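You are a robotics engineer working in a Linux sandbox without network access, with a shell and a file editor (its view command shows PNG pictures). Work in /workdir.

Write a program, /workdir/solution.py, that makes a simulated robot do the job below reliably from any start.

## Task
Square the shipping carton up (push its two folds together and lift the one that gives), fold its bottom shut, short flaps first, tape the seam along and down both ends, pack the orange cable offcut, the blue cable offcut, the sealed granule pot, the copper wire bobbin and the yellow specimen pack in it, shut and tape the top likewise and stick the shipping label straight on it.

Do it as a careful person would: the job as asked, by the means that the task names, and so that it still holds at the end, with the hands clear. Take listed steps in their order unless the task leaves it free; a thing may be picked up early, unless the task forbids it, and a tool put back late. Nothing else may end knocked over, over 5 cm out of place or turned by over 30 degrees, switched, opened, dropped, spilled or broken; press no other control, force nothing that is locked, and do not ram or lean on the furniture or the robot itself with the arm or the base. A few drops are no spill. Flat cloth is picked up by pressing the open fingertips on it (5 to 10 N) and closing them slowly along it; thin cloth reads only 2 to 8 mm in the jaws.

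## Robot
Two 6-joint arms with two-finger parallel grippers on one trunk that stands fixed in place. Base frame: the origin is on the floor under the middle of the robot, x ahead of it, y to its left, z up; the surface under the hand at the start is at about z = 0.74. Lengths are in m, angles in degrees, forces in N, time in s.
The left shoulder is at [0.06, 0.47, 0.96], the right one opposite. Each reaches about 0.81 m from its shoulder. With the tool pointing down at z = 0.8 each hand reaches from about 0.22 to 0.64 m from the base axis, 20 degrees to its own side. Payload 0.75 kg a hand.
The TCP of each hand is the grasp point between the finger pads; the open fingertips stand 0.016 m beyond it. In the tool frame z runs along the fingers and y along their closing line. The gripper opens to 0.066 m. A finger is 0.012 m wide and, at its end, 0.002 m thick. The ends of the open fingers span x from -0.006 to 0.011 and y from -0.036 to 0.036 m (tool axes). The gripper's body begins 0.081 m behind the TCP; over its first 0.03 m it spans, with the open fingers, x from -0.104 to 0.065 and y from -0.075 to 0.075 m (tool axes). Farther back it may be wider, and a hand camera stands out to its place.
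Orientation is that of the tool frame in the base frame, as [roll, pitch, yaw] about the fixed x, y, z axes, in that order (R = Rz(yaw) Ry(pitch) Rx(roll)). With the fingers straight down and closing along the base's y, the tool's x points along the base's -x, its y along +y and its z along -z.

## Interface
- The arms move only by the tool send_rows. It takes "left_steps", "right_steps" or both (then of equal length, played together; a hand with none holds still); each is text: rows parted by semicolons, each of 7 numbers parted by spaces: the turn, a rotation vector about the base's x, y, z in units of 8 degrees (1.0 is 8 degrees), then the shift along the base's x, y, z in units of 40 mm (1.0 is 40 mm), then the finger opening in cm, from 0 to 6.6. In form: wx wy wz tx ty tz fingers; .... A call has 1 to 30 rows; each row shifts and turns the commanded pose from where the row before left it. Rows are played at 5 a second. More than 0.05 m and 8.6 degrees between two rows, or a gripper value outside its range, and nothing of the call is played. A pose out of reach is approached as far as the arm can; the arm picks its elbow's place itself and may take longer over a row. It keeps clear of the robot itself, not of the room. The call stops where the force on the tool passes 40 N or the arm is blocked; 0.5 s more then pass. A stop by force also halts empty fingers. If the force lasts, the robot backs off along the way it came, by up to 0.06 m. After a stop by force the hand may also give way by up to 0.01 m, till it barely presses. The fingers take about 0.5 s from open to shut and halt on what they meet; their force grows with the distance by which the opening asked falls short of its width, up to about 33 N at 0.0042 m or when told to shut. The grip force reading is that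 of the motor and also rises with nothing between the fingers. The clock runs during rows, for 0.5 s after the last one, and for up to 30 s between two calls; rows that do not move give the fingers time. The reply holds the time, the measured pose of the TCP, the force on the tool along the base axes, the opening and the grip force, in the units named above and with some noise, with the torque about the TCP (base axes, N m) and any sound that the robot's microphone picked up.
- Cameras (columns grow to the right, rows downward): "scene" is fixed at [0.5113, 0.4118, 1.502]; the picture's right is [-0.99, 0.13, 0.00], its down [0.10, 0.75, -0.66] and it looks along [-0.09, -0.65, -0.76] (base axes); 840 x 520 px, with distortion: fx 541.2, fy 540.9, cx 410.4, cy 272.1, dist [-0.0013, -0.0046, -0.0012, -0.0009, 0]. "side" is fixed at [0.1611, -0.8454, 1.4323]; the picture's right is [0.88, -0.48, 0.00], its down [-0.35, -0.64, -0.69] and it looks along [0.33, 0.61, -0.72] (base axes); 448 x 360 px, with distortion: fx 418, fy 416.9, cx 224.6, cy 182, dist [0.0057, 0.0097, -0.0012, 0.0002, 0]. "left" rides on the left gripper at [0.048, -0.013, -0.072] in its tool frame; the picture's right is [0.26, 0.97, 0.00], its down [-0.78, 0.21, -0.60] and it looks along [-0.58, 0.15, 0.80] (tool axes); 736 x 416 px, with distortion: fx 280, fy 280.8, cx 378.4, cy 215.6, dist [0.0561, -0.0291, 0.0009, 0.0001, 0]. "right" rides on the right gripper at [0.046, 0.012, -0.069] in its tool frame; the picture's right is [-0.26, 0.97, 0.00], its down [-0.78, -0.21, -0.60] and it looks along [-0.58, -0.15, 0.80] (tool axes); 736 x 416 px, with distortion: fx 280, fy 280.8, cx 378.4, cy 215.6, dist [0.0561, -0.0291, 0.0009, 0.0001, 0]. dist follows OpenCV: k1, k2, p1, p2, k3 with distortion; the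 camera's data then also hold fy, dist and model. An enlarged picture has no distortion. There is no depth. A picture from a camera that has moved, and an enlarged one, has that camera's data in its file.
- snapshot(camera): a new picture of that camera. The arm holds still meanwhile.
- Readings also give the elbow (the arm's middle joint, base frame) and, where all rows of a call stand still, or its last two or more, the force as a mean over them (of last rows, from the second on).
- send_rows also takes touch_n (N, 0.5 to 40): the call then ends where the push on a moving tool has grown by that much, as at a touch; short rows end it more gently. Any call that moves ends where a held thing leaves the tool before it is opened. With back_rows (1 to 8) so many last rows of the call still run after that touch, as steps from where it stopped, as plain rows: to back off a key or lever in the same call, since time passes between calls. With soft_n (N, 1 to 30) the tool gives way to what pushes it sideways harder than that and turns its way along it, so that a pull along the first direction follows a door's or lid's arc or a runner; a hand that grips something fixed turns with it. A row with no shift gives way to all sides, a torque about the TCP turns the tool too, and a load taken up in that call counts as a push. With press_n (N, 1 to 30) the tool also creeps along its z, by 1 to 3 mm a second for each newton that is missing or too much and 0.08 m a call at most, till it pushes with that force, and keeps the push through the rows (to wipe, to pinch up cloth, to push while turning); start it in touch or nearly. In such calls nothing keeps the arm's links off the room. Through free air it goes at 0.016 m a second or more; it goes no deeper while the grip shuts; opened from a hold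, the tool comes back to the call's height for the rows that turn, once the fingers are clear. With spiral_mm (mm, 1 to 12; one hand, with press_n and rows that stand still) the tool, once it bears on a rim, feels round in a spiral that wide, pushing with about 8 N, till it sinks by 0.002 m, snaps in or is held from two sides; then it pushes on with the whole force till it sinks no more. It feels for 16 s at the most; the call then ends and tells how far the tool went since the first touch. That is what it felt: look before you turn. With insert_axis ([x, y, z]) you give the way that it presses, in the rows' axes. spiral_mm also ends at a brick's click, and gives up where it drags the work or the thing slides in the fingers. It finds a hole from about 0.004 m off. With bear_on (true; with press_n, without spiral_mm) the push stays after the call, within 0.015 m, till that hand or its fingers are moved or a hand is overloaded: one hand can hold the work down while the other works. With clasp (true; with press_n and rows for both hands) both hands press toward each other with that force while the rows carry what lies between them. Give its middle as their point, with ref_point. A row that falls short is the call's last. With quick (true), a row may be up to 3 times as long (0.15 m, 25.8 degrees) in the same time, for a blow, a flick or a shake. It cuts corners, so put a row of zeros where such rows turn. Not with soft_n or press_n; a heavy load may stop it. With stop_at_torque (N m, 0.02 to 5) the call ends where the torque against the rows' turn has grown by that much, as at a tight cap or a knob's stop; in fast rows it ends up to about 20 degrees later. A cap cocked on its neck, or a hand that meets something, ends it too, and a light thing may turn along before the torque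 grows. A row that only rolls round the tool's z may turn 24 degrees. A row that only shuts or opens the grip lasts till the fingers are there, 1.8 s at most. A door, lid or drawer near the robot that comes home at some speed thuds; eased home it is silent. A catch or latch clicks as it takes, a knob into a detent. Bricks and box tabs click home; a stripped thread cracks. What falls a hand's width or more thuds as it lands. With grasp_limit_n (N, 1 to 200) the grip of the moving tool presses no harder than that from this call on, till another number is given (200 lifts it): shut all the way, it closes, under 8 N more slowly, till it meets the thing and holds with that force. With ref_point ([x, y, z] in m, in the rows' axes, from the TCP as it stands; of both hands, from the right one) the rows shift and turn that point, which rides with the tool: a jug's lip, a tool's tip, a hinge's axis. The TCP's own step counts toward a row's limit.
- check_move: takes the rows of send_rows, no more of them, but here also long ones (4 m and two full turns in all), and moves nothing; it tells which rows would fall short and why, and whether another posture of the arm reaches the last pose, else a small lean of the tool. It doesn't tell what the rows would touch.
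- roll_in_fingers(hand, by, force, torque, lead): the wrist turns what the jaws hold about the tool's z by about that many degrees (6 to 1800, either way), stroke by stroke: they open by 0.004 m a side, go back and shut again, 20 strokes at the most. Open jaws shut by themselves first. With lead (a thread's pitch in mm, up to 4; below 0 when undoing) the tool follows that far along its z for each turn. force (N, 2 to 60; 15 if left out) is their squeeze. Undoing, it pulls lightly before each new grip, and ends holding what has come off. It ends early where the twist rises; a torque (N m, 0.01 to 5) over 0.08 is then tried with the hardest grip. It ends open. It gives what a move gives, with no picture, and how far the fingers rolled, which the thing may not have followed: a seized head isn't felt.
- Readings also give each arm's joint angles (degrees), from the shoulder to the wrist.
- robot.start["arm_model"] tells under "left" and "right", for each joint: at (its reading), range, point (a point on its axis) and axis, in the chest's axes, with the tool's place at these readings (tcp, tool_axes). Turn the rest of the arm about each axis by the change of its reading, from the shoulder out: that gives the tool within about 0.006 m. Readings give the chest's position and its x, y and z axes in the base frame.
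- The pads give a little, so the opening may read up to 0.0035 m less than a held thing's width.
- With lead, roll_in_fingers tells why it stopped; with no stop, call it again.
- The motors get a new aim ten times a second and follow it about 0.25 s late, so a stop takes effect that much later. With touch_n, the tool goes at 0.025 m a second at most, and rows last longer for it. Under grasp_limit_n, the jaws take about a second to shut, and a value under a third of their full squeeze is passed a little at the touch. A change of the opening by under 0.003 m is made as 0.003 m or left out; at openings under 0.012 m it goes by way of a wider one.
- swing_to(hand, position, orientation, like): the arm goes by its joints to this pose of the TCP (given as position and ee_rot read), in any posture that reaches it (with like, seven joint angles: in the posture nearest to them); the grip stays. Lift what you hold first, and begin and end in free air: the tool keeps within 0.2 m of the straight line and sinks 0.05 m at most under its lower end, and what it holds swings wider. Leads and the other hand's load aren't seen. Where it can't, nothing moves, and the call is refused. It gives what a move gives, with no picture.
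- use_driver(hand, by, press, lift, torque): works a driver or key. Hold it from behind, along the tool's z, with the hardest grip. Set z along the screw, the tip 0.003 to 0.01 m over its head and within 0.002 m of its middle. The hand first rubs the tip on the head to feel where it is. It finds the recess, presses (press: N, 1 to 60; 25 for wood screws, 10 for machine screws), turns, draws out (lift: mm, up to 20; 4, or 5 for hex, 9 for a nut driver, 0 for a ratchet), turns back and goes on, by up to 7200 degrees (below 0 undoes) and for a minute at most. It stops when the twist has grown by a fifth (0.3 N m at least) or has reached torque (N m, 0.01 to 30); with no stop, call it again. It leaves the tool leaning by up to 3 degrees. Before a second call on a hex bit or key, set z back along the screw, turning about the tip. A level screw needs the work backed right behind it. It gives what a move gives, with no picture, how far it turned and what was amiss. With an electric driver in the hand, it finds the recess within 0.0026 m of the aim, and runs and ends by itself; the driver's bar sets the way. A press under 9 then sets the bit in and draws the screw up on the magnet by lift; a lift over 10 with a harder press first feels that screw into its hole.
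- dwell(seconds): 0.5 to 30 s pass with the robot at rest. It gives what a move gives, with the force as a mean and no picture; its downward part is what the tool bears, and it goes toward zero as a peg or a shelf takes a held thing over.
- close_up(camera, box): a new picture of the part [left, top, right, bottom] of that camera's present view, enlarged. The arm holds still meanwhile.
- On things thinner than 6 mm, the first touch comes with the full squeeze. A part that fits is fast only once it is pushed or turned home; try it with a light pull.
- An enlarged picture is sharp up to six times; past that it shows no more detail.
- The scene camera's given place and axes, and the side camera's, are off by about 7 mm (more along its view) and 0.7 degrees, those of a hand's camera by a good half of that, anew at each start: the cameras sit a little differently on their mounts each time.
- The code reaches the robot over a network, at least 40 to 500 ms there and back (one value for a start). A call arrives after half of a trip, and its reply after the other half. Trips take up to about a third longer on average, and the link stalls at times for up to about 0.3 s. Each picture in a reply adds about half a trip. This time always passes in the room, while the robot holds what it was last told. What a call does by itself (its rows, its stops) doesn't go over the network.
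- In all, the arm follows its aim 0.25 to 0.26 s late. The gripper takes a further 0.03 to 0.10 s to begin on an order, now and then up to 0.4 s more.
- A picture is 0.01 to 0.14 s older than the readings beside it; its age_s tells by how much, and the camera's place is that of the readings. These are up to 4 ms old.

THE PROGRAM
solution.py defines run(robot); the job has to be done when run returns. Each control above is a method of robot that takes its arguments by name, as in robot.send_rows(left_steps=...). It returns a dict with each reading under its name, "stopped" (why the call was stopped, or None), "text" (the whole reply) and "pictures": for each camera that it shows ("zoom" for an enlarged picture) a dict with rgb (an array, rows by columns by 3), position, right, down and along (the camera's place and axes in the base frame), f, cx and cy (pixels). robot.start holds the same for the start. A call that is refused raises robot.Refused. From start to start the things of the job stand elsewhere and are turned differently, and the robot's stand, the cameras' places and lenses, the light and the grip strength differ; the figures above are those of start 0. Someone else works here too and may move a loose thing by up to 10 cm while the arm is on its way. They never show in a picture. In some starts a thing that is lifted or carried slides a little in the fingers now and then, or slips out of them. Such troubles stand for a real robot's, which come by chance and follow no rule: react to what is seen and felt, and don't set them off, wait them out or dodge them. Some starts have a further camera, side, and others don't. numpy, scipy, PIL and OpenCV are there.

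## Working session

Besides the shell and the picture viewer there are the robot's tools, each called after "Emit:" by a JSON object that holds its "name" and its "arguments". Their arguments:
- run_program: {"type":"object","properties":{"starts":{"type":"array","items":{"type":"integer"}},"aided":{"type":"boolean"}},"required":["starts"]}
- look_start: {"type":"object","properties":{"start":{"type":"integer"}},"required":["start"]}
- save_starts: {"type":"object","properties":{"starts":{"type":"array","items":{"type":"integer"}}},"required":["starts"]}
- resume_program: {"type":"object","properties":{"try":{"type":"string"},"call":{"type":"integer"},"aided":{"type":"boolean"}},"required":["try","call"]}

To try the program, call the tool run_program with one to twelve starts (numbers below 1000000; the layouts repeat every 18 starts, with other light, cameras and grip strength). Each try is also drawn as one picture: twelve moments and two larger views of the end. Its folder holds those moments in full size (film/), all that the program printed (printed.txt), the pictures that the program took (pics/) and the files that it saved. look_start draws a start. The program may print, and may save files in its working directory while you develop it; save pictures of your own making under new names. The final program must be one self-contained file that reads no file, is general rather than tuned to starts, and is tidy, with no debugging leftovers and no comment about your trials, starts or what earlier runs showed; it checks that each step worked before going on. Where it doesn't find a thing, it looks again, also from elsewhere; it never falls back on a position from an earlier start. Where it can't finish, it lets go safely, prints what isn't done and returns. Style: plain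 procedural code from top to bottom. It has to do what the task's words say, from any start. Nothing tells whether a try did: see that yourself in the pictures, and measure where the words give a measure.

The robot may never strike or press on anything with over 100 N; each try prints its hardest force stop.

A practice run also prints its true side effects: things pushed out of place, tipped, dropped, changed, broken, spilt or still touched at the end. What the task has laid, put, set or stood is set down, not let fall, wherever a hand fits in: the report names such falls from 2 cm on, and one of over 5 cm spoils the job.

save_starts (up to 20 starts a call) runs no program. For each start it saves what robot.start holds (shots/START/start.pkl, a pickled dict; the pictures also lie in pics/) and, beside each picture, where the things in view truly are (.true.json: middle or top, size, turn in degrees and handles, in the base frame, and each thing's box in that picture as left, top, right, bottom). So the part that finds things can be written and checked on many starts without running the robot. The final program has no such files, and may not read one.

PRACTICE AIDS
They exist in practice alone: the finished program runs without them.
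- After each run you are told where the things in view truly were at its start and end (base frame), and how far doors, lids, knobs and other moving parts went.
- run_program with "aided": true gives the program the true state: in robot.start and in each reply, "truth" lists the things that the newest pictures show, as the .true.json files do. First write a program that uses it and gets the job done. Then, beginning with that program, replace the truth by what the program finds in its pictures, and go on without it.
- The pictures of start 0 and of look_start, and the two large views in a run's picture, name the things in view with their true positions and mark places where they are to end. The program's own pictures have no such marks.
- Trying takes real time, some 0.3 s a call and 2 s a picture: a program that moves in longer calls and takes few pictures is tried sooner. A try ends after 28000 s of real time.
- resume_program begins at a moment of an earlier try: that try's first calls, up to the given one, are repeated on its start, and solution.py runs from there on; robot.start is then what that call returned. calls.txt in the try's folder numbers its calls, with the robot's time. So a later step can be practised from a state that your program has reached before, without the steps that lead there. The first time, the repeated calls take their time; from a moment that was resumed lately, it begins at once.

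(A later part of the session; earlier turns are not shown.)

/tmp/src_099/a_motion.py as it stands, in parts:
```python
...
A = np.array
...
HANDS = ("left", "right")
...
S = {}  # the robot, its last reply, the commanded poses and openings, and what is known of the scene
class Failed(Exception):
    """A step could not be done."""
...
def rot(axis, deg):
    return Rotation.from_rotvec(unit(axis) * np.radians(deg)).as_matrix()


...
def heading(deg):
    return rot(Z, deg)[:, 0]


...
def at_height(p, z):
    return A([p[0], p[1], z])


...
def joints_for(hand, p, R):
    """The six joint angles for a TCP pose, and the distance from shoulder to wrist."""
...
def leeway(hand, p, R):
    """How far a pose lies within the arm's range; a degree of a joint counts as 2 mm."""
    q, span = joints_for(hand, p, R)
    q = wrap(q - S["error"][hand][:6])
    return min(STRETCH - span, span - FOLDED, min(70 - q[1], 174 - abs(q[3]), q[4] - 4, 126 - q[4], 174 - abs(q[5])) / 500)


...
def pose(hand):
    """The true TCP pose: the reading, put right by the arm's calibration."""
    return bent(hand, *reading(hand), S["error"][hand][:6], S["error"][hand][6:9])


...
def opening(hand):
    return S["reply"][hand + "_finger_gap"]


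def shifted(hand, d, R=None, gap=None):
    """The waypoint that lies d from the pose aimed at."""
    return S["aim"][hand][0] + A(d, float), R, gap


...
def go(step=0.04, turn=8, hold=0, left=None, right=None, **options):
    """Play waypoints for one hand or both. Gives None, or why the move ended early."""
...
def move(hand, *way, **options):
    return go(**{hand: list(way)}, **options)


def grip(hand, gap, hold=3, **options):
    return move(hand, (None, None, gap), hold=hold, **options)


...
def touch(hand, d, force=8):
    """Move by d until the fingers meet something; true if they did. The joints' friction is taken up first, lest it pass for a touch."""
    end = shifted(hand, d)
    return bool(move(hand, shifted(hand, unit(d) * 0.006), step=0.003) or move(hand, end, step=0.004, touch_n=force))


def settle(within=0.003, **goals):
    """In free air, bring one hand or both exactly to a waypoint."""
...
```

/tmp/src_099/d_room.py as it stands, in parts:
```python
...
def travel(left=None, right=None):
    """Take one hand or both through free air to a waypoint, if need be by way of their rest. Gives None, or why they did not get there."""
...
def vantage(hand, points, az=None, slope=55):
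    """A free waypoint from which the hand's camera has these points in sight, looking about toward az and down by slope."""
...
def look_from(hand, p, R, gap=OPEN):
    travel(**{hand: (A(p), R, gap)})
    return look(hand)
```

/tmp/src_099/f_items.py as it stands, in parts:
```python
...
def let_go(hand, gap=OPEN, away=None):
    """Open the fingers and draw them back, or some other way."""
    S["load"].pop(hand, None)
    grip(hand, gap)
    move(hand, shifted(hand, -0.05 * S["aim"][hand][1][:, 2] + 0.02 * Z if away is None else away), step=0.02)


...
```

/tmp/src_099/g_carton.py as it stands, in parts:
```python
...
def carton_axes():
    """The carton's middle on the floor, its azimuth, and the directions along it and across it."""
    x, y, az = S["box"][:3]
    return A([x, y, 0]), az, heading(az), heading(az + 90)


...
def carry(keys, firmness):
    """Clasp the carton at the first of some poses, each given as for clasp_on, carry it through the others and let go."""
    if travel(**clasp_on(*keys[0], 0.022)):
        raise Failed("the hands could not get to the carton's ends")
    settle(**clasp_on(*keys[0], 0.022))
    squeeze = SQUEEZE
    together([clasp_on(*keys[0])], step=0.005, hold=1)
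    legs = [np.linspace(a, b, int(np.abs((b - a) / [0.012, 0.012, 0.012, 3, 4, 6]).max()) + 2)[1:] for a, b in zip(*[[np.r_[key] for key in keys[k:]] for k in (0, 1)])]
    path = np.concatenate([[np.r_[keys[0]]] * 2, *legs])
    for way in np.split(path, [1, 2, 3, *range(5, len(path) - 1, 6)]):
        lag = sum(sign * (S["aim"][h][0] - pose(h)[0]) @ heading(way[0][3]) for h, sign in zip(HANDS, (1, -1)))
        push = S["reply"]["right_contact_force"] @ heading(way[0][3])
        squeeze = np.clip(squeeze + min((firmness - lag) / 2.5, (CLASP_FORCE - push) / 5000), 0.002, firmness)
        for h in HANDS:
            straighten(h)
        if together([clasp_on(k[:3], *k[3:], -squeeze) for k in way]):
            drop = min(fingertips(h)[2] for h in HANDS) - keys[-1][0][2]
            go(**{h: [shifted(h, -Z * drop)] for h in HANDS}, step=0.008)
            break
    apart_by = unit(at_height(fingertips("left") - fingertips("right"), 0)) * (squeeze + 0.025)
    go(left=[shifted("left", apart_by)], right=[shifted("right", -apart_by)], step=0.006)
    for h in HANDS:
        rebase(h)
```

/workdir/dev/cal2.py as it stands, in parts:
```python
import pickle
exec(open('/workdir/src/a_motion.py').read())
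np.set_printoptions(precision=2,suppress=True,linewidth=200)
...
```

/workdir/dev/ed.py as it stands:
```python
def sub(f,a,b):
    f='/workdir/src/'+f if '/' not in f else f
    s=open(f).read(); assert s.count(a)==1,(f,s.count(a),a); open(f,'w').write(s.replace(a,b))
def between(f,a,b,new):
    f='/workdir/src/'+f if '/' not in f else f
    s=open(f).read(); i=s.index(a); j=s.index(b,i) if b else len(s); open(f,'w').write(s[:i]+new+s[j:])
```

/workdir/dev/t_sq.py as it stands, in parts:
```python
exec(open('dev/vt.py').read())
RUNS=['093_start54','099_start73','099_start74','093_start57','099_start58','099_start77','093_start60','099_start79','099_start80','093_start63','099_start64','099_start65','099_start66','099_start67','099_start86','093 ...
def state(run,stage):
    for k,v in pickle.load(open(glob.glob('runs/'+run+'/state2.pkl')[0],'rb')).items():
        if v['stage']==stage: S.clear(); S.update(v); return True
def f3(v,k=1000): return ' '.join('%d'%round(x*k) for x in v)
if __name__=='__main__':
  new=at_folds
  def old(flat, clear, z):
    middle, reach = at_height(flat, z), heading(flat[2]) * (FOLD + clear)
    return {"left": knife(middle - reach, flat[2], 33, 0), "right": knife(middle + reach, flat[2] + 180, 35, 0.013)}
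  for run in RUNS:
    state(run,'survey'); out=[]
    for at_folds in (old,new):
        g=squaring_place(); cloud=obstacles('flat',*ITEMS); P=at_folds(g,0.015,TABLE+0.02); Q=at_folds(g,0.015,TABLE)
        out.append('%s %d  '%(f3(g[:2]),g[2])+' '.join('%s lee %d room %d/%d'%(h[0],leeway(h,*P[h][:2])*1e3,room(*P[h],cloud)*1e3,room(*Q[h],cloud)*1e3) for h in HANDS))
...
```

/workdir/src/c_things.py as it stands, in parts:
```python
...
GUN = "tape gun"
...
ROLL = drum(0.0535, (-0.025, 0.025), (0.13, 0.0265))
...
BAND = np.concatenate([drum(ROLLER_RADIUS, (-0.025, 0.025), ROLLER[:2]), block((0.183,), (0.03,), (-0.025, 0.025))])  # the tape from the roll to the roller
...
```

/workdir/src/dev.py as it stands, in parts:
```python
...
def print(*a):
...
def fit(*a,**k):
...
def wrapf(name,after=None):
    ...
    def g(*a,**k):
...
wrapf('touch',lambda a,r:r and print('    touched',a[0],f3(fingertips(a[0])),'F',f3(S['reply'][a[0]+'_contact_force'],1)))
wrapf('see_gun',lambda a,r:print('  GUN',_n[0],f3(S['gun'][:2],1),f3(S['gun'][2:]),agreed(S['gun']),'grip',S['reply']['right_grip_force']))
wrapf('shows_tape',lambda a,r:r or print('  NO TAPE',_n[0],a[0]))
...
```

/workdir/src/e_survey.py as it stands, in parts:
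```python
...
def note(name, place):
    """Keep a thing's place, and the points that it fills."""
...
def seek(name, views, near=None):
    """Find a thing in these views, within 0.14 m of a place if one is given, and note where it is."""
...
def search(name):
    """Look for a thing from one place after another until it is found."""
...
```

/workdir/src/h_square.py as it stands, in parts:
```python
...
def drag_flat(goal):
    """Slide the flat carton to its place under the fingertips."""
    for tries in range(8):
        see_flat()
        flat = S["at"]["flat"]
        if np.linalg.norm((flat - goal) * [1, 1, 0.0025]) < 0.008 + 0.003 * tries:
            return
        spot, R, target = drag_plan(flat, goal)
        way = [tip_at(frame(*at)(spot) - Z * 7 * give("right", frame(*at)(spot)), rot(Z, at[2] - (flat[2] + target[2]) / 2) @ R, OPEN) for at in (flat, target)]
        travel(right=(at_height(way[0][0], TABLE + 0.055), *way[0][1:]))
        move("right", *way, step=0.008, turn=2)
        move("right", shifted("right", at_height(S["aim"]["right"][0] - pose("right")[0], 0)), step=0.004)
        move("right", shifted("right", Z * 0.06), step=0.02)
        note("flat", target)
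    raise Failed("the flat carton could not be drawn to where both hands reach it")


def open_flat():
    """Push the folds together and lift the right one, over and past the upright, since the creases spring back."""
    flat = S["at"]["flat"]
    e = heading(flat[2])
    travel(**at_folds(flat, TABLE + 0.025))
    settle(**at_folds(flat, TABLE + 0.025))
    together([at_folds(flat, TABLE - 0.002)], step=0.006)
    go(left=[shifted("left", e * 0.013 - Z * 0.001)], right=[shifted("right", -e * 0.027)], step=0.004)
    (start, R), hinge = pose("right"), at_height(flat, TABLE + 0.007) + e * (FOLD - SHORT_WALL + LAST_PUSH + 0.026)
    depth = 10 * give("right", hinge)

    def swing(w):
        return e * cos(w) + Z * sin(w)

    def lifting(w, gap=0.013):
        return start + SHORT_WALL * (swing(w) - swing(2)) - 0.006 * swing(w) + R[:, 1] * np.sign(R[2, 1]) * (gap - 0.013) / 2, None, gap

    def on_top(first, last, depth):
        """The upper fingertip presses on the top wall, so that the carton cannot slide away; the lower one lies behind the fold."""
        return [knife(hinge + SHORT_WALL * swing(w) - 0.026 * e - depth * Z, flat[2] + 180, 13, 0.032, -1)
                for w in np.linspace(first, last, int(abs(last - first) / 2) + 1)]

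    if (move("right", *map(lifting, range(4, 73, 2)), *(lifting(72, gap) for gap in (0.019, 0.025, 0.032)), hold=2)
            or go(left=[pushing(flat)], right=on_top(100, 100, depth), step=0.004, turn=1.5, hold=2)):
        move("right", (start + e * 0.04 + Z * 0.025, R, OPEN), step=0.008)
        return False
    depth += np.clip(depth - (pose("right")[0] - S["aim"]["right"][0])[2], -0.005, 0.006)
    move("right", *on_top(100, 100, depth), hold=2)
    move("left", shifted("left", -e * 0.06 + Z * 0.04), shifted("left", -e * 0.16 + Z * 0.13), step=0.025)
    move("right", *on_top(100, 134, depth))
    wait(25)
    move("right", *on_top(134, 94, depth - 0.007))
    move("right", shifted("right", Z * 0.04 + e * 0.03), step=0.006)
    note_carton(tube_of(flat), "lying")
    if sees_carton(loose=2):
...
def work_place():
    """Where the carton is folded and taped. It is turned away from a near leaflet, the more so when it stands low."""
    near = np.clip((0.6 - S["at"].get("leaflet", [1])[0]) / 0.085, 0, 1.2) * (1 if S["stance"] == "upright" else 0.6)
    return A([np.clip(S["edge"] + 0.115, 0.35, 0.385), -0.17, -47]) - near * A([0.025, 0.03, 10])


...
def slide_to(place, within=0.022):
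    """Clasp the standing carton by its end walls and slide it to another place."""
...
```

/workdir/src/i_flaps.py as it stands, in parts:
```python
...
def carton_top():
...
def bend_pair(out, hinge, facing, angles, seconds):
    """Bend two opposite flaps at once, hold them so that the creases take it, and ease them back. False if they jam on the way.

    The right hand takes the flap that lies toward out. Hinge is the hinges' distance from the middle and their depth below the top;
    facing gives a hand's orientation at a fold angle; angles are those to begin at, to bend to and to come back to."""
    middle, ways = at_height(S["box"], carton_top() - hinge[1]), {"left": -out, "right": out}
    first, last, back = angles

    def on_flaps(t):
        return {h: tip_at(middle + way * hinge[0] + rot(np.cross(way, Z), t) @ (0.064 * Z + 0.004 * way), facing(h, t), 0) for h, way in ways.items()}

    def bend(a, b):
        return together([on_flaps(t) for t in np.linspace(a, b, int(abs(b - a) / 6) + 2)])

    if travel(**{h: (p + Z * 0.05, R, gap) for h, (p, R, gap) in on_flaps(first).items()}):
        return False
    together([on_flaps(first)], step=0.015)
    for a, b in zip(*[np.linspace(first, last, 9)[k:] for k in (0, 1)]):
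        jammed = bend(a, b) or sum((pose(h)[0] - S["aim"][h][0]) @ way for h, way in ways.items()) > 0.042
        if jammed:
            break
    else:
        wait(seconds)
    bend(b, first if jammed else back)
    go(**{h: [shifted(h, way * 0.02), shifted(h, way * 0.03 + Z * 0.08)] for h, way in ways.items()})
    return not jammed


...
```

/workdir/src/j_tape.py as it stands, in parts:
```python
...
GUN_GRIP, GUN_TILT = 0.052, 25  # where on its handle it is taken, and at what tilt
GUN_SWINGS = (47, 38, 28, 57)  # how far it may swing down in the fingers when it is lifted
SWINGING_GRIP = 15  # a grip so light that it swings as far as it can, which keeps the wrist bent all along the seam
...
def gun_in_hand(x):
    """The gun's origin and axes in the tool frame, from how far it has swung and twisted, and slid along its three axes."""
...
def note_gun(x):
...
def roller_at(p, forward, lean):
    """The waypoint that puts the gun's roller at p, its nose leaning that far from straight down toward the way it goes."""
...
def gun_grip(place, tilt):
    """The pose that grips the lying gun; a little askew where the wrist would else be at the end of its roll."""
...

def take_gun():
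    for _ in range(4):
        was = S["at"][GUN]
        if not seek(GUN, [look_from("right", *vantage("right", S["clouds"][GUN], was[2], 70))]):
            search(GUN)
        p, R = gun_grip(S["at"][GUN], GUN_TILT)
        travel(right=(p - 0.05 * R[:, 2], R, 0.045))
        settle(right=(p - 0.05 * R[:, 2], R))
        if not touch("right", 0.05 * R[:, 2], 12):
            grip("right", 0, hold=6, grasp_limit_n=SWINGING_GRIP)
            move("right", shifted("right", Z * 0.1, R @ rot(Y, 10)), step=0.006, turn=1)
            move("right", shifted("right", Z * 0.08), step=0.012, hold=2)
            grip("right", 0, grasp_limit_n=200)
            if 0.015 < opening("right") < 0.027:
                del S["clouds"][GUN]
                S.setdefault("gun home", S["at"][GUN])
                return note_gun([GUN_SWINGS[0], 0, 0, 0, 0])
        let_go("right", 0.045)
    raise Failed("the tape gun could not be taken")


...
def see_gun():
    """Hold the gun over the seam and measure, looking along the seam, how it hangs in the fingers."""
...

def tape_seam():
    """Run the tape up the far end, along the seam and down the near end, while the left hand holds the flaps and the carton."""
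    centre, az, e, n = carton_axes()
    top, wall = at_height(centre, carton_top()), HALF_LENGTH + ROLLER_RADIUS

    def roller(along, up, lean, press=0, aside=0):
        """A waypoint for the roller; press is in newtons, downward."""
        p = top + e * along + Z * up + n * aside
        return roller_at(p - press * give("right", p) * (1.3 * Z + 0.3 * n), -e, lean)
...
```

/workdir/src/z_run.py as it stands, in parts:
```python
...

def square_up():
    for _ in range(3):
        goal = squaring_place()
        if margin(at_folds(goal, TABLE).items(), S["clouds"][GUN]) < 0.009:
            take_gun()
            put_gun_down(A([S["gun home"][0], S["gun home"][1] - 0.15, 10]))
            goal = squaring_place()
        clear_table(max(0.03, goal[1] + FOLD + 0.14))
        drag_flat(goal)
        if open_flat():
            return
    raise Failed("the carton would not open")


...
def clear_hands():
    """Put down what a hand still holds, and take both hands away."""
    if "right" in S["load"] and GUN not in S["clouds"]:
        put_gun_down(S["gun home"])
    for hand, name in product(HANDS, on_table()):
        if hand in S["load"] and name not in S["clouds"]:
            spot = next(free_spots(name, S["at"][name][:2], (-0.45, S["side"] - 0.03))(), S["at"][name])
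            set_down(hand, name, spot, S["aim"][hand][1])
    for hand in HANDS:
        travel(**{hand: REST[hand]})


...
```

```bash
cd /workdir && python3 - <<'E'
exec(open('dev/ed.py').read())
sub('h_square.py','''/ 0.085, 0, 1.2) * (1 if S["stance"] == "upright" else 0.6)''','''/ 0.1, 0, 1.1) * (1 if S["stance"] == "upright" else 0.62)''')
sub('h_square.py','A([0.025, 0.03, 10])','A([0.032, 0.038, 13])')
E
grep "goal\|FLAT" runs/107_start114/log.txt; grep "open_flat" runs/107_start114/trace.txt | sed 's/<square_up:[0-9]*//; s/ go:[0-9]*</ /' | cut -c1-150 ; ls runs/107_start114/film; python3 - <<'E'
exec(open('dev/t_sq.py').read().split("if __name__")[0])
state('107_start114','survey'); print(S['at'][GUN],S['error']['right'])
E
grep -h "open_flat:127[45]" runs/107_*/trace.txt | cut -c1-150
```

```text
goal [  0.35  -0.19 -96.  ]
  FLAT 437 -201 -90.0 true 440 -200 -90.0
  FLAT 351 -189 -96.0 true 353 -186 -96.0
goal [  0.35  -0.19 -96.  ]
  FLAT 346 -239 -95.8 true 347 -237 -96.0
  FLAT 349 -189 -95.8 true 350 -186 -96.0
goal [  0.35  -0.19 -96.  ]
  FLAT 344 -240 -95.8 true 345 -238 -96.0
  FLAT 349 -189 -95.3 true 352 -186 -95.0
90 t165 travel:755<open_flat:1272 l(367 36 759) e(-6 8 -7) F(-6 6 4) g0.0 r(323 -412 773) e(-5 -1 4) F(3 -2 3) g12.9
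91 t166 settle:258<open_flat:1273 l(374 29 765) e(0 0 -1) F(-6 7 2) g0.0 r(328 -409 769) e(0 1 -1) F(-6 1 3) g12.9
92 t167 open_flat:1274 l(375 26 740) e(1 -2 1) F(-5 7 8) g0.0 r(330 -411 746) e(2 -1 4) F(-12 -1 20) g11.8
93 t169 open_flat:1275 l(377 21 740) e(0 0 0) F(2 -4 -1) g0.0 r(330 -408 747) e(0 0 0) F(0 3 1) g12.3 STOP stopped in row 5 (right hand): the force on
95 t178 open_flat:1290 r(344 -284 898) e(0 -2 -4) F(0 1 -5) g31.9
96 t182 open_flat:1291 l(366 -34 741) e(-1 3 -4) F(-6 7 4) g0.0 r(344 -264 901) e(1 -2 -4) F(-7 -5 -1) g31.9
97 t183 open_flat:1295 r(344 -264 896) e(1 -3 -3) F(2 1 4) g31.9
98 t186 open_flat:1296 l(384 122 877) e(1 0 1) F(7 -5 -4) g0.0
99 t190 open_flat:1297 r(351 -177 849) e(-1 -4 -5) F(-6 -6 1) g31.9
101 t220 open_flat:1299 r(342 -282 903) e(1 -3 -5) F(9 4 -1) g31.9
102 t223 open_flat:1300 r(341 -311 943) e(3 -3 -5) F(-1 1 -6) g31.9
103 t227 travel:755<sees_carton:1120<open_flat:1302 l(327 28 1057) e(7 -4 -3) F(-7 10 -6) g66.1 r(385 -304 1011) e(3 -1 -4) F(-9 -2 -4) g65.8
106 t231 travel:755<sees_carton:1120<open_flat:1302 l(209 -35 1061) e(-1 0 0) F(-3 14 -7) g66.1 r(402 -273 1030) e(0 2 -2) F(-8 -6 -4) g65.8
109 t236 travel:755<sees_carton:1120<open_flat:1302 l(406 69 1024) e(-3 2 0) F(1 0 4) g66.1 r(292 -373 1028) e(1 -1 3) F(6 0 4) g65.8
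126 t267 travel:755<open_flat:1272 l(366 32 759) e(-5 3 -7) F(-5 6 3) g0.0 r(323 -413 777) e(-4 -2 8) F(3 -1 4) g12.9
127 t268 settle:258<open_flat:1273 l(371 32 762) e(0 3 -3) F(-5 4 -2) g0.0 r(326 -408 768) e(-1 3 -1) F(-6 1 4) g12.9
128 t268 settle:258<open_flat:1273 l(372 27 767) e(1 -2 1) F(0 1 -5) g0.0
129 t270 open_flat:1274 l(370 26 744) e(-1 -2 6) F(-1 2 3) g0.0 r(326 -412 746) e(0 -2 4) F(-17 -3 28) g11.5
130 t271 open_flat:1275 l(367 24 740) e(0 0 0) F(-1 1 3) g0.0 r(326 -411 747) e(0 0 0) F(-1 1 2) g12.6 STOP stopped in row 4 (right hand): the force o
132 t281 open_flat:1290 r(340 -286 898) e(0 -2 -4) F(0 1 -6) g31.9
133 t285 open_flat:1291 l(365 -36 742) e(1 1 -4) F(-5 7 5) g0.0 r(343 -264 901) e(1 -3 -4) F(-5 -4 1) g31.9
134 t286 open_flat:1295 r(342 -263 897) e(0 -2 -3) F(2 2 5) g31.9
135 t288 open_flat:1296 l(382 120 873) e(1 -2 -2) F(7 -6 -4) g0.0
136 t292 open_flat:1297 r(351 -178 848) e(0 -4 -6) F(-7 -6 1) g31.9
138 t323 open_flat:1299 r(340 -280 903) e(0 -1 -6) F(7 4 -1) g31.9
139 t325 open_flat:1300 r(339 -311 943) e(2 -2 -5) F(2 0 -6) g31.9
140 t330 travel:755<sees_carton:1120<open_flat:1302 l(326 27 1060) e(7 -5 0) F(-7 11 -7) g65.8 r(383 -305 1012) e(3 -1 -3) F(-9 -2 -4) g66.1
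143 t334 travel:755<sees_carton:1120<open_flat:1302 l(208 -34 1058) e(0 0 -3) F(-3 14 -8) g65.8 r(400 -274 1029) e(-1 1 -3) F(-8 -6 -6) g66.1
146 t339 travel:755<sees_carton:1120<open_flat:1302 l(405 69 1023) e(-2 2 -1) F(-1 1 2) g65.8 r(256 -318 980) e(-1 0 3) F(6 4 3) g66.1
163 t371 travel:755<open_flat:1272 l(361 33 761) e(-8 5 -4) F(-6 7 3) g0.0 r(327 -413 769) e(-2 -3 0) F(2 -1 2) g13.2
164 t372 settle:258<open_flat:1273 l(371 30 763) e(2 2 -2) F(-6 6 2) g0.0 r(328 -411 766) e(-1 0 -3) F(-3 1 -5) g13.2
165 t372 settle:258<open_flat:1273 l(369 29 765) e(0 0 -1) F(8 -7 -5) g0.0 r(328 -411 770) e(0 0 0) F(-2 2 -7) g13.2
166 t374 open_flat:1274 l(370 25 742) e(1 -3 3) F(0 1 3) g0.0 r(331 -411 747) e(2 -1 4) F(-8 0 8) g12.9
167 t376 open_flat:1275 l(372 21 740) e(3 5 2) F(-9 18 11) g0.0 r(333 -391 746) e(2 -7 4) F(-1 -18 8) g12.3
169 t385 open_flat:1290 r(347 -267 905) e(2 -3 3) F(-3 -4 -3) g31.9
170 t389 open_flat:1291 l(369 -30 740) e(6 7 -5) F(-5 12 4) g0.0 r(348 -266 907) e(5 -4 2) F(-6 -8 3) g31.4
171 t390 open_flat:1295 r(348 -264 905) e(5 -2 3) F(3 -3 10) g31.6
172 t393 open_flat:1296 l(380 119 875) e(2 -3 -1) F(7 -5 -3) g0.0
173 t397 open_flat:1297 r(357 -175 862) e(6 -2 5) F(-8 -10 10) g31.9
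175 t427 open_flat:1299 r(345 -282 911) e(4 -3 0) F(8 5 -2) g31.9
176 t430 open_flat:1300 r(342 -312 949) e(4 -2 -2) F(0 0 -6) g31.9
177 t435 travel:755<sees_carton:1120<open_flat:1302 l(374 30 1059) e(6 -5 -1) F(-8 10 -5) g65.8 r(385 -315 1005) e(4 -1 -2) F(-9 -2 -3) g66.1
00_0s.png
01_37s.png
02_96s.png
03_141s.png
04_216s.png
05_377s.png
06_547s.png
07_838s.png
08_985s.png
09_1151s.png
10_1428s.png
11_1615s.png
[ 0.37 -0.57 10.14] [ 0.41  0.02  0.07 -2.2   0.55  0.7   0.    0.    0.    0.    0.   -0.   -0.11  0.31  0.12]
62 t157 open_flat:1274<square_up:1818 l(323 -63 740) e(0 1 2) F(0 0 4) g0.0 r(356 -503 745) e(1 1 2) F(-8 2 10) g12.4
63 t159 open_flat:1275<square_up:1818 l(325 -73 740) e(2 4 3) F(-10 25 14) g0.0 r(355 -488 744) e(2 -11 2) F(5 -18 -2) g11.2
79 t160 open_flat:1274<square_up:1818 l(317 -80 742) e(2 0 4) F(-6 10 8) g0.0 r(345 -522 745) e(0 -2 3) F(-4 2 5) g13.3
80 t162 open_flat:1275<square_up:1818 l(319 -90 742) e(4 3 5) F(-8 25 16) g0.0 r(344 -504 745) e(1 -10 3) F(4 -15 -3) g11.8
96 t176 open_flat:1274<square_up:1818 l(339 -80 740) e(-1 -1 1) F(-6 10 5) g0.0 r(354 -519 745) e(2 1 2) F(-6 -1 10) g12.9
97 t179 open_flat:1275<square_up:1818 l(342 -89 740) e(1 3 2) F(-9 20 8) g0.0 r(353 -502 744) e(1 -9 2) F(4 -16 0) g12.2
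64 t123 open_flat:1274<square_up:1818 l(338 -71 740) e(-2 -1 1) F(-1 4 6) g0.0 r(344 -511 745) e(1 0 2) F(-7 1 12) g12.5
65 t125 open_flat:1275<square_up:1818 l(341 -81 740) e(1 2 2) F(-10 22 12) g0.0 r(343 -493 745) e(0 -8 3) F(3 -15 1) g11.7
97 t184 open_flat:1274<square_up:1818 l(346 -81 740) e(-1 0 1) F(-6 9 4) g0.0 r(330 -521 746) e(0 1 3) F(-9 -1 16) g12.2
98 t186 open_flat:1275<square_up:1818 l(348 -90 740) e(2 4 2) F(-9 20 9) g0.0 r(333 -503 746) e(1 -9 3) F(2 -17 6) g12.2
77 t141 open_flat:1274<square_up:1818 l(346 -61 740) e(-1 0 2) F(-4 8 5) g0.0 r(355 -500 745) e(1 1 3) F(-9 -1 17) g11.9
78 t143 open_flat:1275<square_up:1818 l(349 -71 740) e(1 3 3) F(-9 20 12) g0.0 r(358 -487 745) e(4 -12 3) F(1 -18 9) g12.2
92 t167 open_flat:1274<square_up:1818 l(375 26 740) e(1 -2 1) F(-5 7 8) g0.0 r(330 -411 746) e(2 -1 4) F(-12 -1 20) g11.8
93 t169 open_flat:1275<square_up:1818 l(377 21 740) e(0 0 0) F(2 -4 -1) g0.0 r(330 -408 747) e(0 0 0) F(0 3 1) g12.3 STOP stopped in row 5 (right hand
129 t270 open_flat:1274<square_up:1818 l(370 26 744) e(-1 -2 6) F(-1 2 3) g0.0 r(326 -412 746) e(0 -2 4) F(-17 -3 28) g11.5
130 t271 open_flat:1275<square_up:1818 l(367 24 740) e(0 0 0) F(-1 1 3) g0.0 r(326 -411 747) e(0 0 0) F(-1 1 2) g12.6 STOP stopped in row 4 (right han
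166 t374 open_flat:1274<square_up:1818 l(370 25 742) e(1 -3 3) F(0 1 3) g0.0 r(331 -411 747) e(2 -1 4) F(-8 0 8) g12.9
167 t376 open_flat:1275<square_up:1818 l(372 21 740) e(3 5 2) F(-9 18 11) g0.0 r(333 -391 746) e(2 -7 4) F(-1 -18 8) g12.3
90 t183 open_flat:1274<square_up:1818 l(333 -61 741) e(2 -1 2) F(1 2 3) g0.0 r(330 -503 746) e(1 -2 4) F(-9 0 21) g11.7
91 t185 open_flat:1275<square_up:1818 l(334 -71 741) e(3 2 3) F(-7 20 11) g0.0 r(332 -483 746) e(2 -8 4) F(2 -15 10) g12.3
```

```bash
cd /workdir && python3 - <<'E'
exec(open('dev/ed.py').read())
sub('a_motion.py','''def shifted(hand, d''','''def lag(hand):
    """Where the tool is, from where it is aimed."""
    return pose(hand)[0] - S["aim"][hand][0]


def shifted(hand, d''')
sub('h_square.py','''    go(left=[shifted("left", e * 0.013 - Z * 0.001)], right=[shifted("right", -e * 0.027)], step=0.004)
''','''    eased = Z * (lag("right")[2] - 0.0012)
    jammed = go(left=[shifted("left", e * 0.002), shifted("left", e * 0.013 - Z * 0.001)],
                right=[shifted("right", eased), shifted("right", eased - e * 0.027)], step=0.004)
''')
sub('h_square.py','''    if (move("right", *map(lifting''','''    if (jammed or move("right", *map(lifting''')
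sub('h_square.py','''depth - (pose("right")[0] - S["aim"]["right"][0])[2]''','''depth - lag("right")[2]''')
sub('h_square.py','''at_height(S["aim"]["right"][0] - pose("right")[0], 0)''','''at_height(-lag("right"), 0)''')
sub('i_flaps.py','''(pose(h)[0] - S["aim"][h][0]) @ way''','''lag(h) @ way''')
sub('g_carton.py','''        lag = sum(sign * (S["aim"][h][0] - pose(h)[0]) @ heading(way[0][3]) for h, sign in zip(HANDS, (1, -1)))
''','''        behind = (lag("right") - lag("left")) @ heading(way[0][3])
''')
sub('g_carton.py','(firmness - lag) / 2.5','(firmness - behind) / 2.5')
sub('z_run.py','''def square_up():
    for _ in range(3):''','''def square_up():
    for _ in range(5):''')
E
grep -n "lag\b" src/*.py | cut -c1-140; sed -n '/"opened"/,$p' /dev/null; grep -h "take_gun\|put_gun" runs/107_start105/trace.txt | sed 's/<tape_up:[0-9]*//; s/ go:[0-9]*</ /' | cut -c1-200; grep "GUN" runs/107_start105/log.txt; python3 - <<'E'
import json,glob
exec(open('dev/t_sq.py').read().split("if __name__")[0])
for st in('survey','pics','pics2'):
    state('107_start105',st); print(S['at'][GUN],S.get('gun home'))
E
```

```text
src/a_motion.py:140:def lag(hand):
src/g_carton.py:111:        behind = (lag("right") - lag("left")) @ heading(way[0][3])
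src/h_square.py:76:        move("right", shifted("right", at_height(-lag("right"), 0)), step=0.004)
src/h_square.py:89:    eased = Z * (lag("right")[2] - 0.0012)
src/h_square.py:110:    depth += np.clip(depth - lag("right")[2], -0.005, 0.006)
src/i_flaps.py:27:        jammed = bend(a, b) or sum(lag(h) @ way for h, way in ways.items()) > 0.042
173 t391 travel:755<look_from:788<take_gun:1512 r(467 -726 937) e(-1 1 -5) F(-13 8 -4) g65.7
176 t400 travel:755<take_gun:1515 r(477 -719 793) e(-2 5 1) F(1 -2 4) g44.6
177 t401 settle:258<take_gun:1516 r(480 -725 792) e(0 -2 0) F(4 -3 0) g44.6
178 t402 touch:248<take_gun:1517 r(484 -726 787) e(2 0 1) F(-6 4 3) g44.6
179 t405 touch:248<take_gun:1517 r(501 -726 746) e(0 1 0) F(-6 3 4) g44.6
180 t408 grip:238<take_gun:1518 r(503 -727 746) e(3 0 0) F(-3 2 5) g21.8
181 t412 take_gun:1519 r(501 -724 833) e(-2 3 -14) F(9 -5 -10) g21.8
182 t415 take_gun:1520 r(506 -728 894) e(0 0 0) F(3 -2 1) g0.0 STOP stopped in row 5 (right hand): the held thing left the tool; the comma
183 t416 grip:238<take_gun:1521 r(506 -728 894) e(0 0 0) F(1 -2 1) g0.0
184 t418 grip:238<let_go:920<take_gun:1526 r(505 -728 894) e(0 0 0) F(-3 2 -1) g45.5
185 t419 let_go:921<take_gun:1526 r(479 -728 950) e(2 -1 -5) F(2 -1 -5) g45.5
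187 t429 travel:755<look_from:788<take_gun:1512 r(467 -733 936) e(1 -2 -6) F(-14 8 -4) g66.0
190 t438 travel:755<take_gun:1515 r(442 -708 795) e(-4 1 3) F(2 0 4) g44.9
191 t439 settle:258<take_gun:1516 r(447 -709 792) e(1 1 0) F(0 -1 4) g44.9
192 t440 touch:248<take_gun:1517 r(450 -710 788) e(1 0 1) F(-6 4 4) g44.9
193 t443 touch:248<take_gun:1517 r(464 -723 747) e(-1 -2 0) F(-5 3 3) g44.9
194 t446 grip:238<take_gun:1518 r(465 -724 747) e(0 -4 0) F(-5 4 3) g22.1
195 t450 take_gun:1519 r(462 -720 834) e(-4 2 -14) F(9 -5 -10) g21.8
196 t452 take_gun:1520 r(467 -721 915) e(0 1 -13) F(3 -1 -10) g21.8
197 t454 grip:238<take_gun:1521 r(466 -721 916) e(0 1 -12) F(1 -1 -11) g21.8
228 t552 travel:755<put_gun_down:1533 r(451 -723 853) e(-13 -1 6) F(-7 5 -2) g22.1
229 t557 put_gun_down:1534 r(468 -723 752) e(3 -1 3) F(-6 1 3) g21.8
230 t559 grip:238<let_go:920<put_gun_down:1535 r(467 -723 751) e(3 -1 3) F(-2 1 0) g44.6
231 t561 let_go:921<put_gun_down:1535 r(449 -705 814) e(3 3 1) F(4 -2 -5) g44.6
530 t1170 travel:755<look_from:788<take_gun:1512 r(400 -709 1049) e(-2 -1 -6) F(-10 8 -6) g65.7
533 t1181 travel:755<take_gun:1515 r(452 -710 791) e(-7 3 0) F(2 0 3) g44.6
534 t1182 settle:258<take_gun:1516 r(459 -712 792) e(0 1 0) F(2 -2 2) g44.6
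535 t1183 touch:248<take_gun:1517 r(463 -715 788) e(2 -1 1) F(-6 4 3) g44.6
536 t1186 touch:248<take_gun:1517 r(475 -725 747) e(-1 0 0) F(-6 4 4) g44.6
537 t1189 grip:238<take_gun:1518 r(476 -727 747) e(0 -2 0) F(-5 4 5) g21.8
538 t1193 take_gun:1519 r(474 -723 834) e(-3 3 -14) F(8 -4 -10) g21.8
539 t1195 take_gun:1520 r(478 -724 914) e(0 3 -14) F(0 0 -11) g21.8
540 t1197 grip:238<take_gun:1521 r(477 -725 915) e(0 1 -13) F(4 -2 -8) g21.8
569 t1294 travel:755<put_gun_down:1533 r(456 -721 853) e(-8 1 6) F(-6 4 -2) g22.4
570 t1299 put_gun_down:1534 r(466 -721 752) e(2 1 3) F(-5 2 2) g21.8
571 t1300 grip:238<let_go:920<put_gun_down:1535 r(467 -721 752) e(3 1 3) F(-3 1 4) g44.9
572 t1302 let_go:921<put_gun_down:1535 r(446 -707 815) e(0 1 2) F(6 -3 -4) g44.9
  GUN 200 49 0 1 0 -6 41/61 grip 28.5
  GUN 543 49 0 -2 0 -4 45/76 grip 29.0
[ 0.44 -0.72 -4.16] None
[  0.42  -0.69 -34.35] [  0.42  -0.69 -34.35]
[  0.42  -0.69 -34.35] [  0.42  -0.69 -34.35]
```

```bash
cd /workdir && grep -H "left the tool" runs/*/trace.txt runs/*/log.txt 2>/dev/null | sed 's/runs\///; s/STOP stopped in//' | grep -v "log.txt" | cut -c1-190 | tail -40; echo; grep -H "left the tool" runs/0[0-8]*/log.txt | cut -c1-150 | tail -20
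```

```text
089_start16/trace.txt:430 t933 travel:747<put_in:1619<pack:1654 r(298 -12 942) e(0 0 0) F(1 3 0) g0.0  row 5 (right hand): the held thing left the tool; the comma
089_start7/trace.txt:42 t92 take:933<move_item:967<clear_table:1052 l(371 110 777) e(0 0 0) F(1 -2 0) g0.0  row 3 (left hand): the held thing left the tool; the comman
098_start70/trace.txt:8 t382 grip:237<take_gun:1495 r(534 -679 748) e(0 0 0) F(3 -2 0) g21.9  row 2 (right hand): the held thing left the tool; the comma
107_start105/trace.txt:182 t415 take_gun:1520<tape_up:1633 r(506 -728 894) e(0 0 0) F(3 -2 1) g0.0  row 5 (right hand): the held thing left the tool; the comma

runs/080_start2/log.txt:  STOP stopped in row 3 (left hand): the held thing left the tool; the commanded pose is now the 
runs/089_start16/log.txt:  STOP 430 travel ['put_in:1619'] stopped in row 5 (right hand): the held thing left the tool; the commanded pose is now the
runs/089_start7/log.txt:  STOP 42 take ['move_item:967'] stopped in row 3 (left hand): the held thing left the tool; the commanded pose is now the 
```

```bash
cd /workdir && python3 - <<'E'
exec(open('dev/ed.py').read())
between('j_tape.py','def take_gun():','def tape_seam():','''def has_gun():
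    return "right" in S["load"] and 0.015 < opening("right") < 0.027


def take_gun():
    for _ in range(4):
        S["load"].pop("right", None)
        note(GUN, S["at"][GUN])
        if not seek(GUN, [look_from("right", *vantage("right", S["clouds"][GUN], S["at"][GUN][2], 70))]):
            search(GUN)
        S.setdefault("gun home", S["at"][GUN])
        p, R = gun_grip(S["at"][GUN], GUN_TILT)
        travel(right=(p - 0.05 * R[:, 2], R, 0.045))
        settle(right=(p - 0.05 * R[:, 2], R))
        if not touch("right", 0.05 * R[:, 2], 12):
            grip("right", 0, hold=6, grasp_limit_n=SWINGING_GRIP)
            move("right", shifted("right", Z * 0.1, R @ rot(Y, 10)), step=0.006, turn=1)
            move("right", shifted("right", Z * 0.08), step=0.012, hold=2)
            grip("right", 0, grasp_limit_n=200)
            note_gun([GUN_SWINGS[0], 0, 0, 0, 0])
            if has_gun():
                return S["clouds"].pop(GUN)
        let_go("right", 0.045)
    raise Failed("the tape gun could not be taken")


def put_gun_down(place):
    """Nose first, so that it swings level in the fingers as it comes down. If it has slipped out, it is fetched again."""
    for _ in range(3):
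        if not has_gun():
            take_gun()
        p, R = gun_grip(place, np.clip(S["gun"][0] - 3, 20, 33))
        if not travel(right=(p + Z * 0.1, R)) and has_gun():
            move("right", (p + Z * 0.002,), step=0.006, hold=2)
            let_go("right", 0.045)
            return note(GUN, place)
    raise Failed("the tape gun could not be put down")


def sees_gun():
    """Hold the gun over the seam and measure, looking along the seam, how it hangs in the fingers."""
    centre, az, e, _ = carton_axes()
    travel(right=roller_at(at_height(centre, carton_top() + 0.1) + e * 0.03, -e, 0))

    def shape(x):
        (p, R), (origin, G) = pose("right"), gun_in_hand(x)
        return [("tape", [p + (origin + part @ G.T) @ R.T for part in (ROLL, BAND)])]

    whole = pose("right")[0] + S["load"]["right"] @ pose("right")[1].T
    for turn, slope in ((0, 15), (15, 30), (-15, 25)):
        view = look_from("left", *vantage("left", whole, az + turn, slope))
        fits = [fit([view], shape, (swing, 0, 0, 0, 0), (8, 0.7, 0.006, 0.002, 0.008), (30, 20, 12, 8, 5, 3)) for swing in GUN_SWINGS]
        x, _, agree = max(fits, key=lambda tried: tried[2][0, 0])
        if has_gun() and agree[0, 0] > max(14, 0.25 * agree[0, 1]):
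            note_gun(x)
            return True
    return False


''')
sub('j_tape.py','''    for _ in range(3):
        slide_to(work_place(), 0.04)
        take_gun()
        see_gun()
        tape_seam()
''','''    for _ in range(4):
        slide_to(work_place(), 0.04)
        take_gun()
        if sees_gun():
            tape_seam()
''')
sub('z_run.py','''    if "right" in S["load"] and GUN not in S["clouds"]:
''','''    if has_gun() and GUN not in S["clouds"]:
''')
sub('dev.py',"wrapf('see_gun',","wrapf('sees_gun',")
E
grep -h "put_gun_down:1533\|put_gun_back" runs/107_*/trace.txt runs/099_*/trace.txt | grep STOP | cut -c1-220
```

```text
221 t565 put_gun_back:1521<tape_up:1623 r(461 -512 777) e(0 0 0) F(-7 2 4) g21.9 STOP right hand out of reach, approached as far as the arm can: row 15 (row
```

```bash
cd /workdir && grep -h "put_gun_back\|take_gun" runs/099_start66/trace.txt | cut -c1-330 | grep -v "look_from\|settle\|touch"; python3 - <<'E'
exec(open('dev/t_sq.py').read().split("if __name__")[0])
for i,run in enumerate(RUNS):
    state(run,'survey'); o=[]
    for tilt in (25,29,33):
        p,R=gun_grip(S['at'][GUN],tilt)
        o.append(' '.join('(%s)%d'%(f3((joints_for('right',p+Z*z,R)[0]-S['error']['right'][:6])[3:],1),1e3*leeway('right',p+Z*z,R)) for z in (0.1,0.03,0)))
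    if min(leeway('right',*gun_grip(S['at'][GUN],t)) for t in (25,33))<0.03: print(i,*o,sep='\n   ')
E
```

```text
166 t409 travel:755<search:831<take_gun:1500 l(269 303 1076) e(-1 3 12) F(6 -5 4) g66.0
169 t413 travel:755<search:831<take_gun:1500 l(269 300 1065) e(-1 0 1) F(-1 -2 4) g66.0
172 t416 travel:755<search:831<take_gun:1500 l(271 301 1063) e(1 1 -1) F(-1 0 4) g66.0
175 t422 travel:755<search:831<take_gun:1500 l(270 299 1063) e(0 -1 -1) F(-3 3 -6) g66.0
178 t427 travel:755<search:831<take_gun:1500 l(271 300 1065) e(1 0 1) F(2 -1 -4) g66.0
181 t436 travel:755<take_gun:1502<tape_up:1620 r(440 -508 791) e(-4 0 -1) F(1 0 3) g45.1
185 t445 grip:238<take_gun:1505<tape_up:1620 r(468 -512 747) e(2 1 1) F(-5 1 5) g24.0
186 t449 take_gun:1506<tape_up:1620 r(463 -514 837) e(-4 0 -11) F(9 -2 -8) g21.9
187 t452 take_gun:1507<tape_up:1620 r(465 -512 916) e(-2 2 -11) F(0 -1 -11) g21.9
188 t453 grip:238<take_gun:1508<tape_up:1620 r(465 -510 917) e(-2 3 -11) F(4 0 -9) g21.9
220 t561 travel:755<put_gun_back:1520<tape_up:1623 r(454 -510 857) e(-11 3 10) F(2 -1 2) g22.4
221 t565 put_gun_back:1521<tape_up:1623 r(461 -512 777) e(0 0 0) F(-7 2 4) g21.9 STOP right hand out of reach, approached as far as the arm can: row 15 (row
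222 t567 grip:238<let_go:920<put_gun_back:1522 r(464 -513 777) e(2 -1 0) F(-6 0 2) g44.9
223 t568 let_go:921<put_gun_back:1522<tape_up:1623 r(441 -508 835) e(3 1 -6) F(9 -1 -5) g44.9
544 t1274 travel:755<search:831<take_gun:1500 l(271 299 1074) e(1 -1 10) F(7 -5 4) g66.0
547 t1278 travel:755<search:831<take_gun:1500 l(270 302 1065) e(0 2 1) F(6 -5 5) g66.0
550 t1281 travel:755<search:831<take_gun:1500 l(270 301 1065) e(0 1 1) F(2 -1 4) g66.0
553 t1287 travel:755<search:831<take_gun:1500 l(269 299 1064) e(-1 -1 0) F(-5 5 -6) g66.0
556 t1292 travel:755<search:831<take_gun:1500 l(271 301 1065) e(1 1 1) F(-6 4 -6) g66.0
559 t1302 travel:755<take_gun:1502<tape_up:1620 r(433 -516 790) e(-3 0 -2) F(2 1 3) g44.9
563 t1310 grip:238<take_gun:1505<tape_up:1620 r(460 -523 748) e(3 -1 2) F(-6 0 4) g24.0
564 t1314 take_gun:1506<tape_up:1620 r(456 -524 835) e(-3 0 -12) F(9 -2 -7) g21.9
565 t1317 take_gun:1507<tape_up:1620 r(458 -521 915) e(0 2 -12) F(1 0 -11) g21.9
566 t1319 grip:238<take_gun:1508<tape_up:1620 r(459 -521 915) e(0 2 -12) F(1 -1 -11) g21.9
596 t1423 travel:755<put_gun_back:1520<tape_up:1623 r(458 -511 856) e(-7 2 9) F(-8 0 -2) g22.6
597 t1428 put_gun_back:1521<tape_up:1623 r(468 -513 753) e(2 -1 4) F(-6 1 3) g21.9
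598 t1430 grip:238<let_go:920<put_gun_back:1522 r(469 -514 754) e(3 -2 5) F(-6 0 3) g44.9
599 t1432 let_go:921<put_gun_back:1522<tape_up:1623 r(443 -510 813) e(1 -1 0) F(8 -1 -5) g44.9
2
   (21 30 139)52 (33 20 126)31 (41 16 117)24
   (30 26 130)43 (50 16 109)24 (64 14 94)19
   (42 22 118)35 (73 15 85)22 (91 14 67)20
3
   (9 28 168)11 (14 18 164)19 (17 13 160)18
   (13 22 165)18 (23 11 155)14 (34 8 143)7
   (25 17 150)26 (57 8 118)8 (88 7 86)5
4
   (13 22 158)32 (31 9 139)10 (59 6 111)3
   (21 17 150)25 (71 6 99)4 (117 7 53)5
   (18 9 159)9 (149 6 28)3 (163 11 14)13
5
   (18 23 154)38 (38 10 134)12 (73 7 99)5
   (12 16 166)16 (83 3 95)-1 (164 7 15)6
   (33 11 142)14 (147 9 27)9 (163 14 11)20
6
   (31 25 125)42 (59 14 96)19 (82 12 72)15
   (43 22 113)35 (84 14 70)20 (107 14 47)20
   (58 20 97)32 (104 17 49)25 (122 19 30)30
9
   (22 26 137)43 (47 14 111)20 (71 12 86)15
   (33 22 125)35 (75 13 81)18 (102 13 54)18
   (49 19 108)29 (102 15 54)22 (121 18 34)27
10
   (-13 17 -155)26 (-83 4 -84)0 (-143 7 -24)6
   (-24 12 -144)16 (-136 7 -31)6 (-156 14 -11)19
   (-47 8 -120)7 (-151 14 -15)19 (-160 21 -6)27
12
   (16 22 149)36 (36 10 129)11 (61 6 104)4
   (25 17 140)25 (71 7 93)5 (111 7 53)5
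   (26 9 146)10 (139 6 32)3 (157 10 13)12
13
   (31 28 128)47 (60 17 98)25 (84 15 73)21
   (43 25 115)41 (85 17 72)25 (108 17 48)26
   (59 23 99)37 (105 20 50)31 (123 22 32)36
17
   (26 29 127)50 (40 19 112)29 (51 15 101)22
   (36 25 118)42 (58 17 94)25 (73 15 79)21
   (48 23 105)37 (78 17 73)25 (94 16 57)24
```

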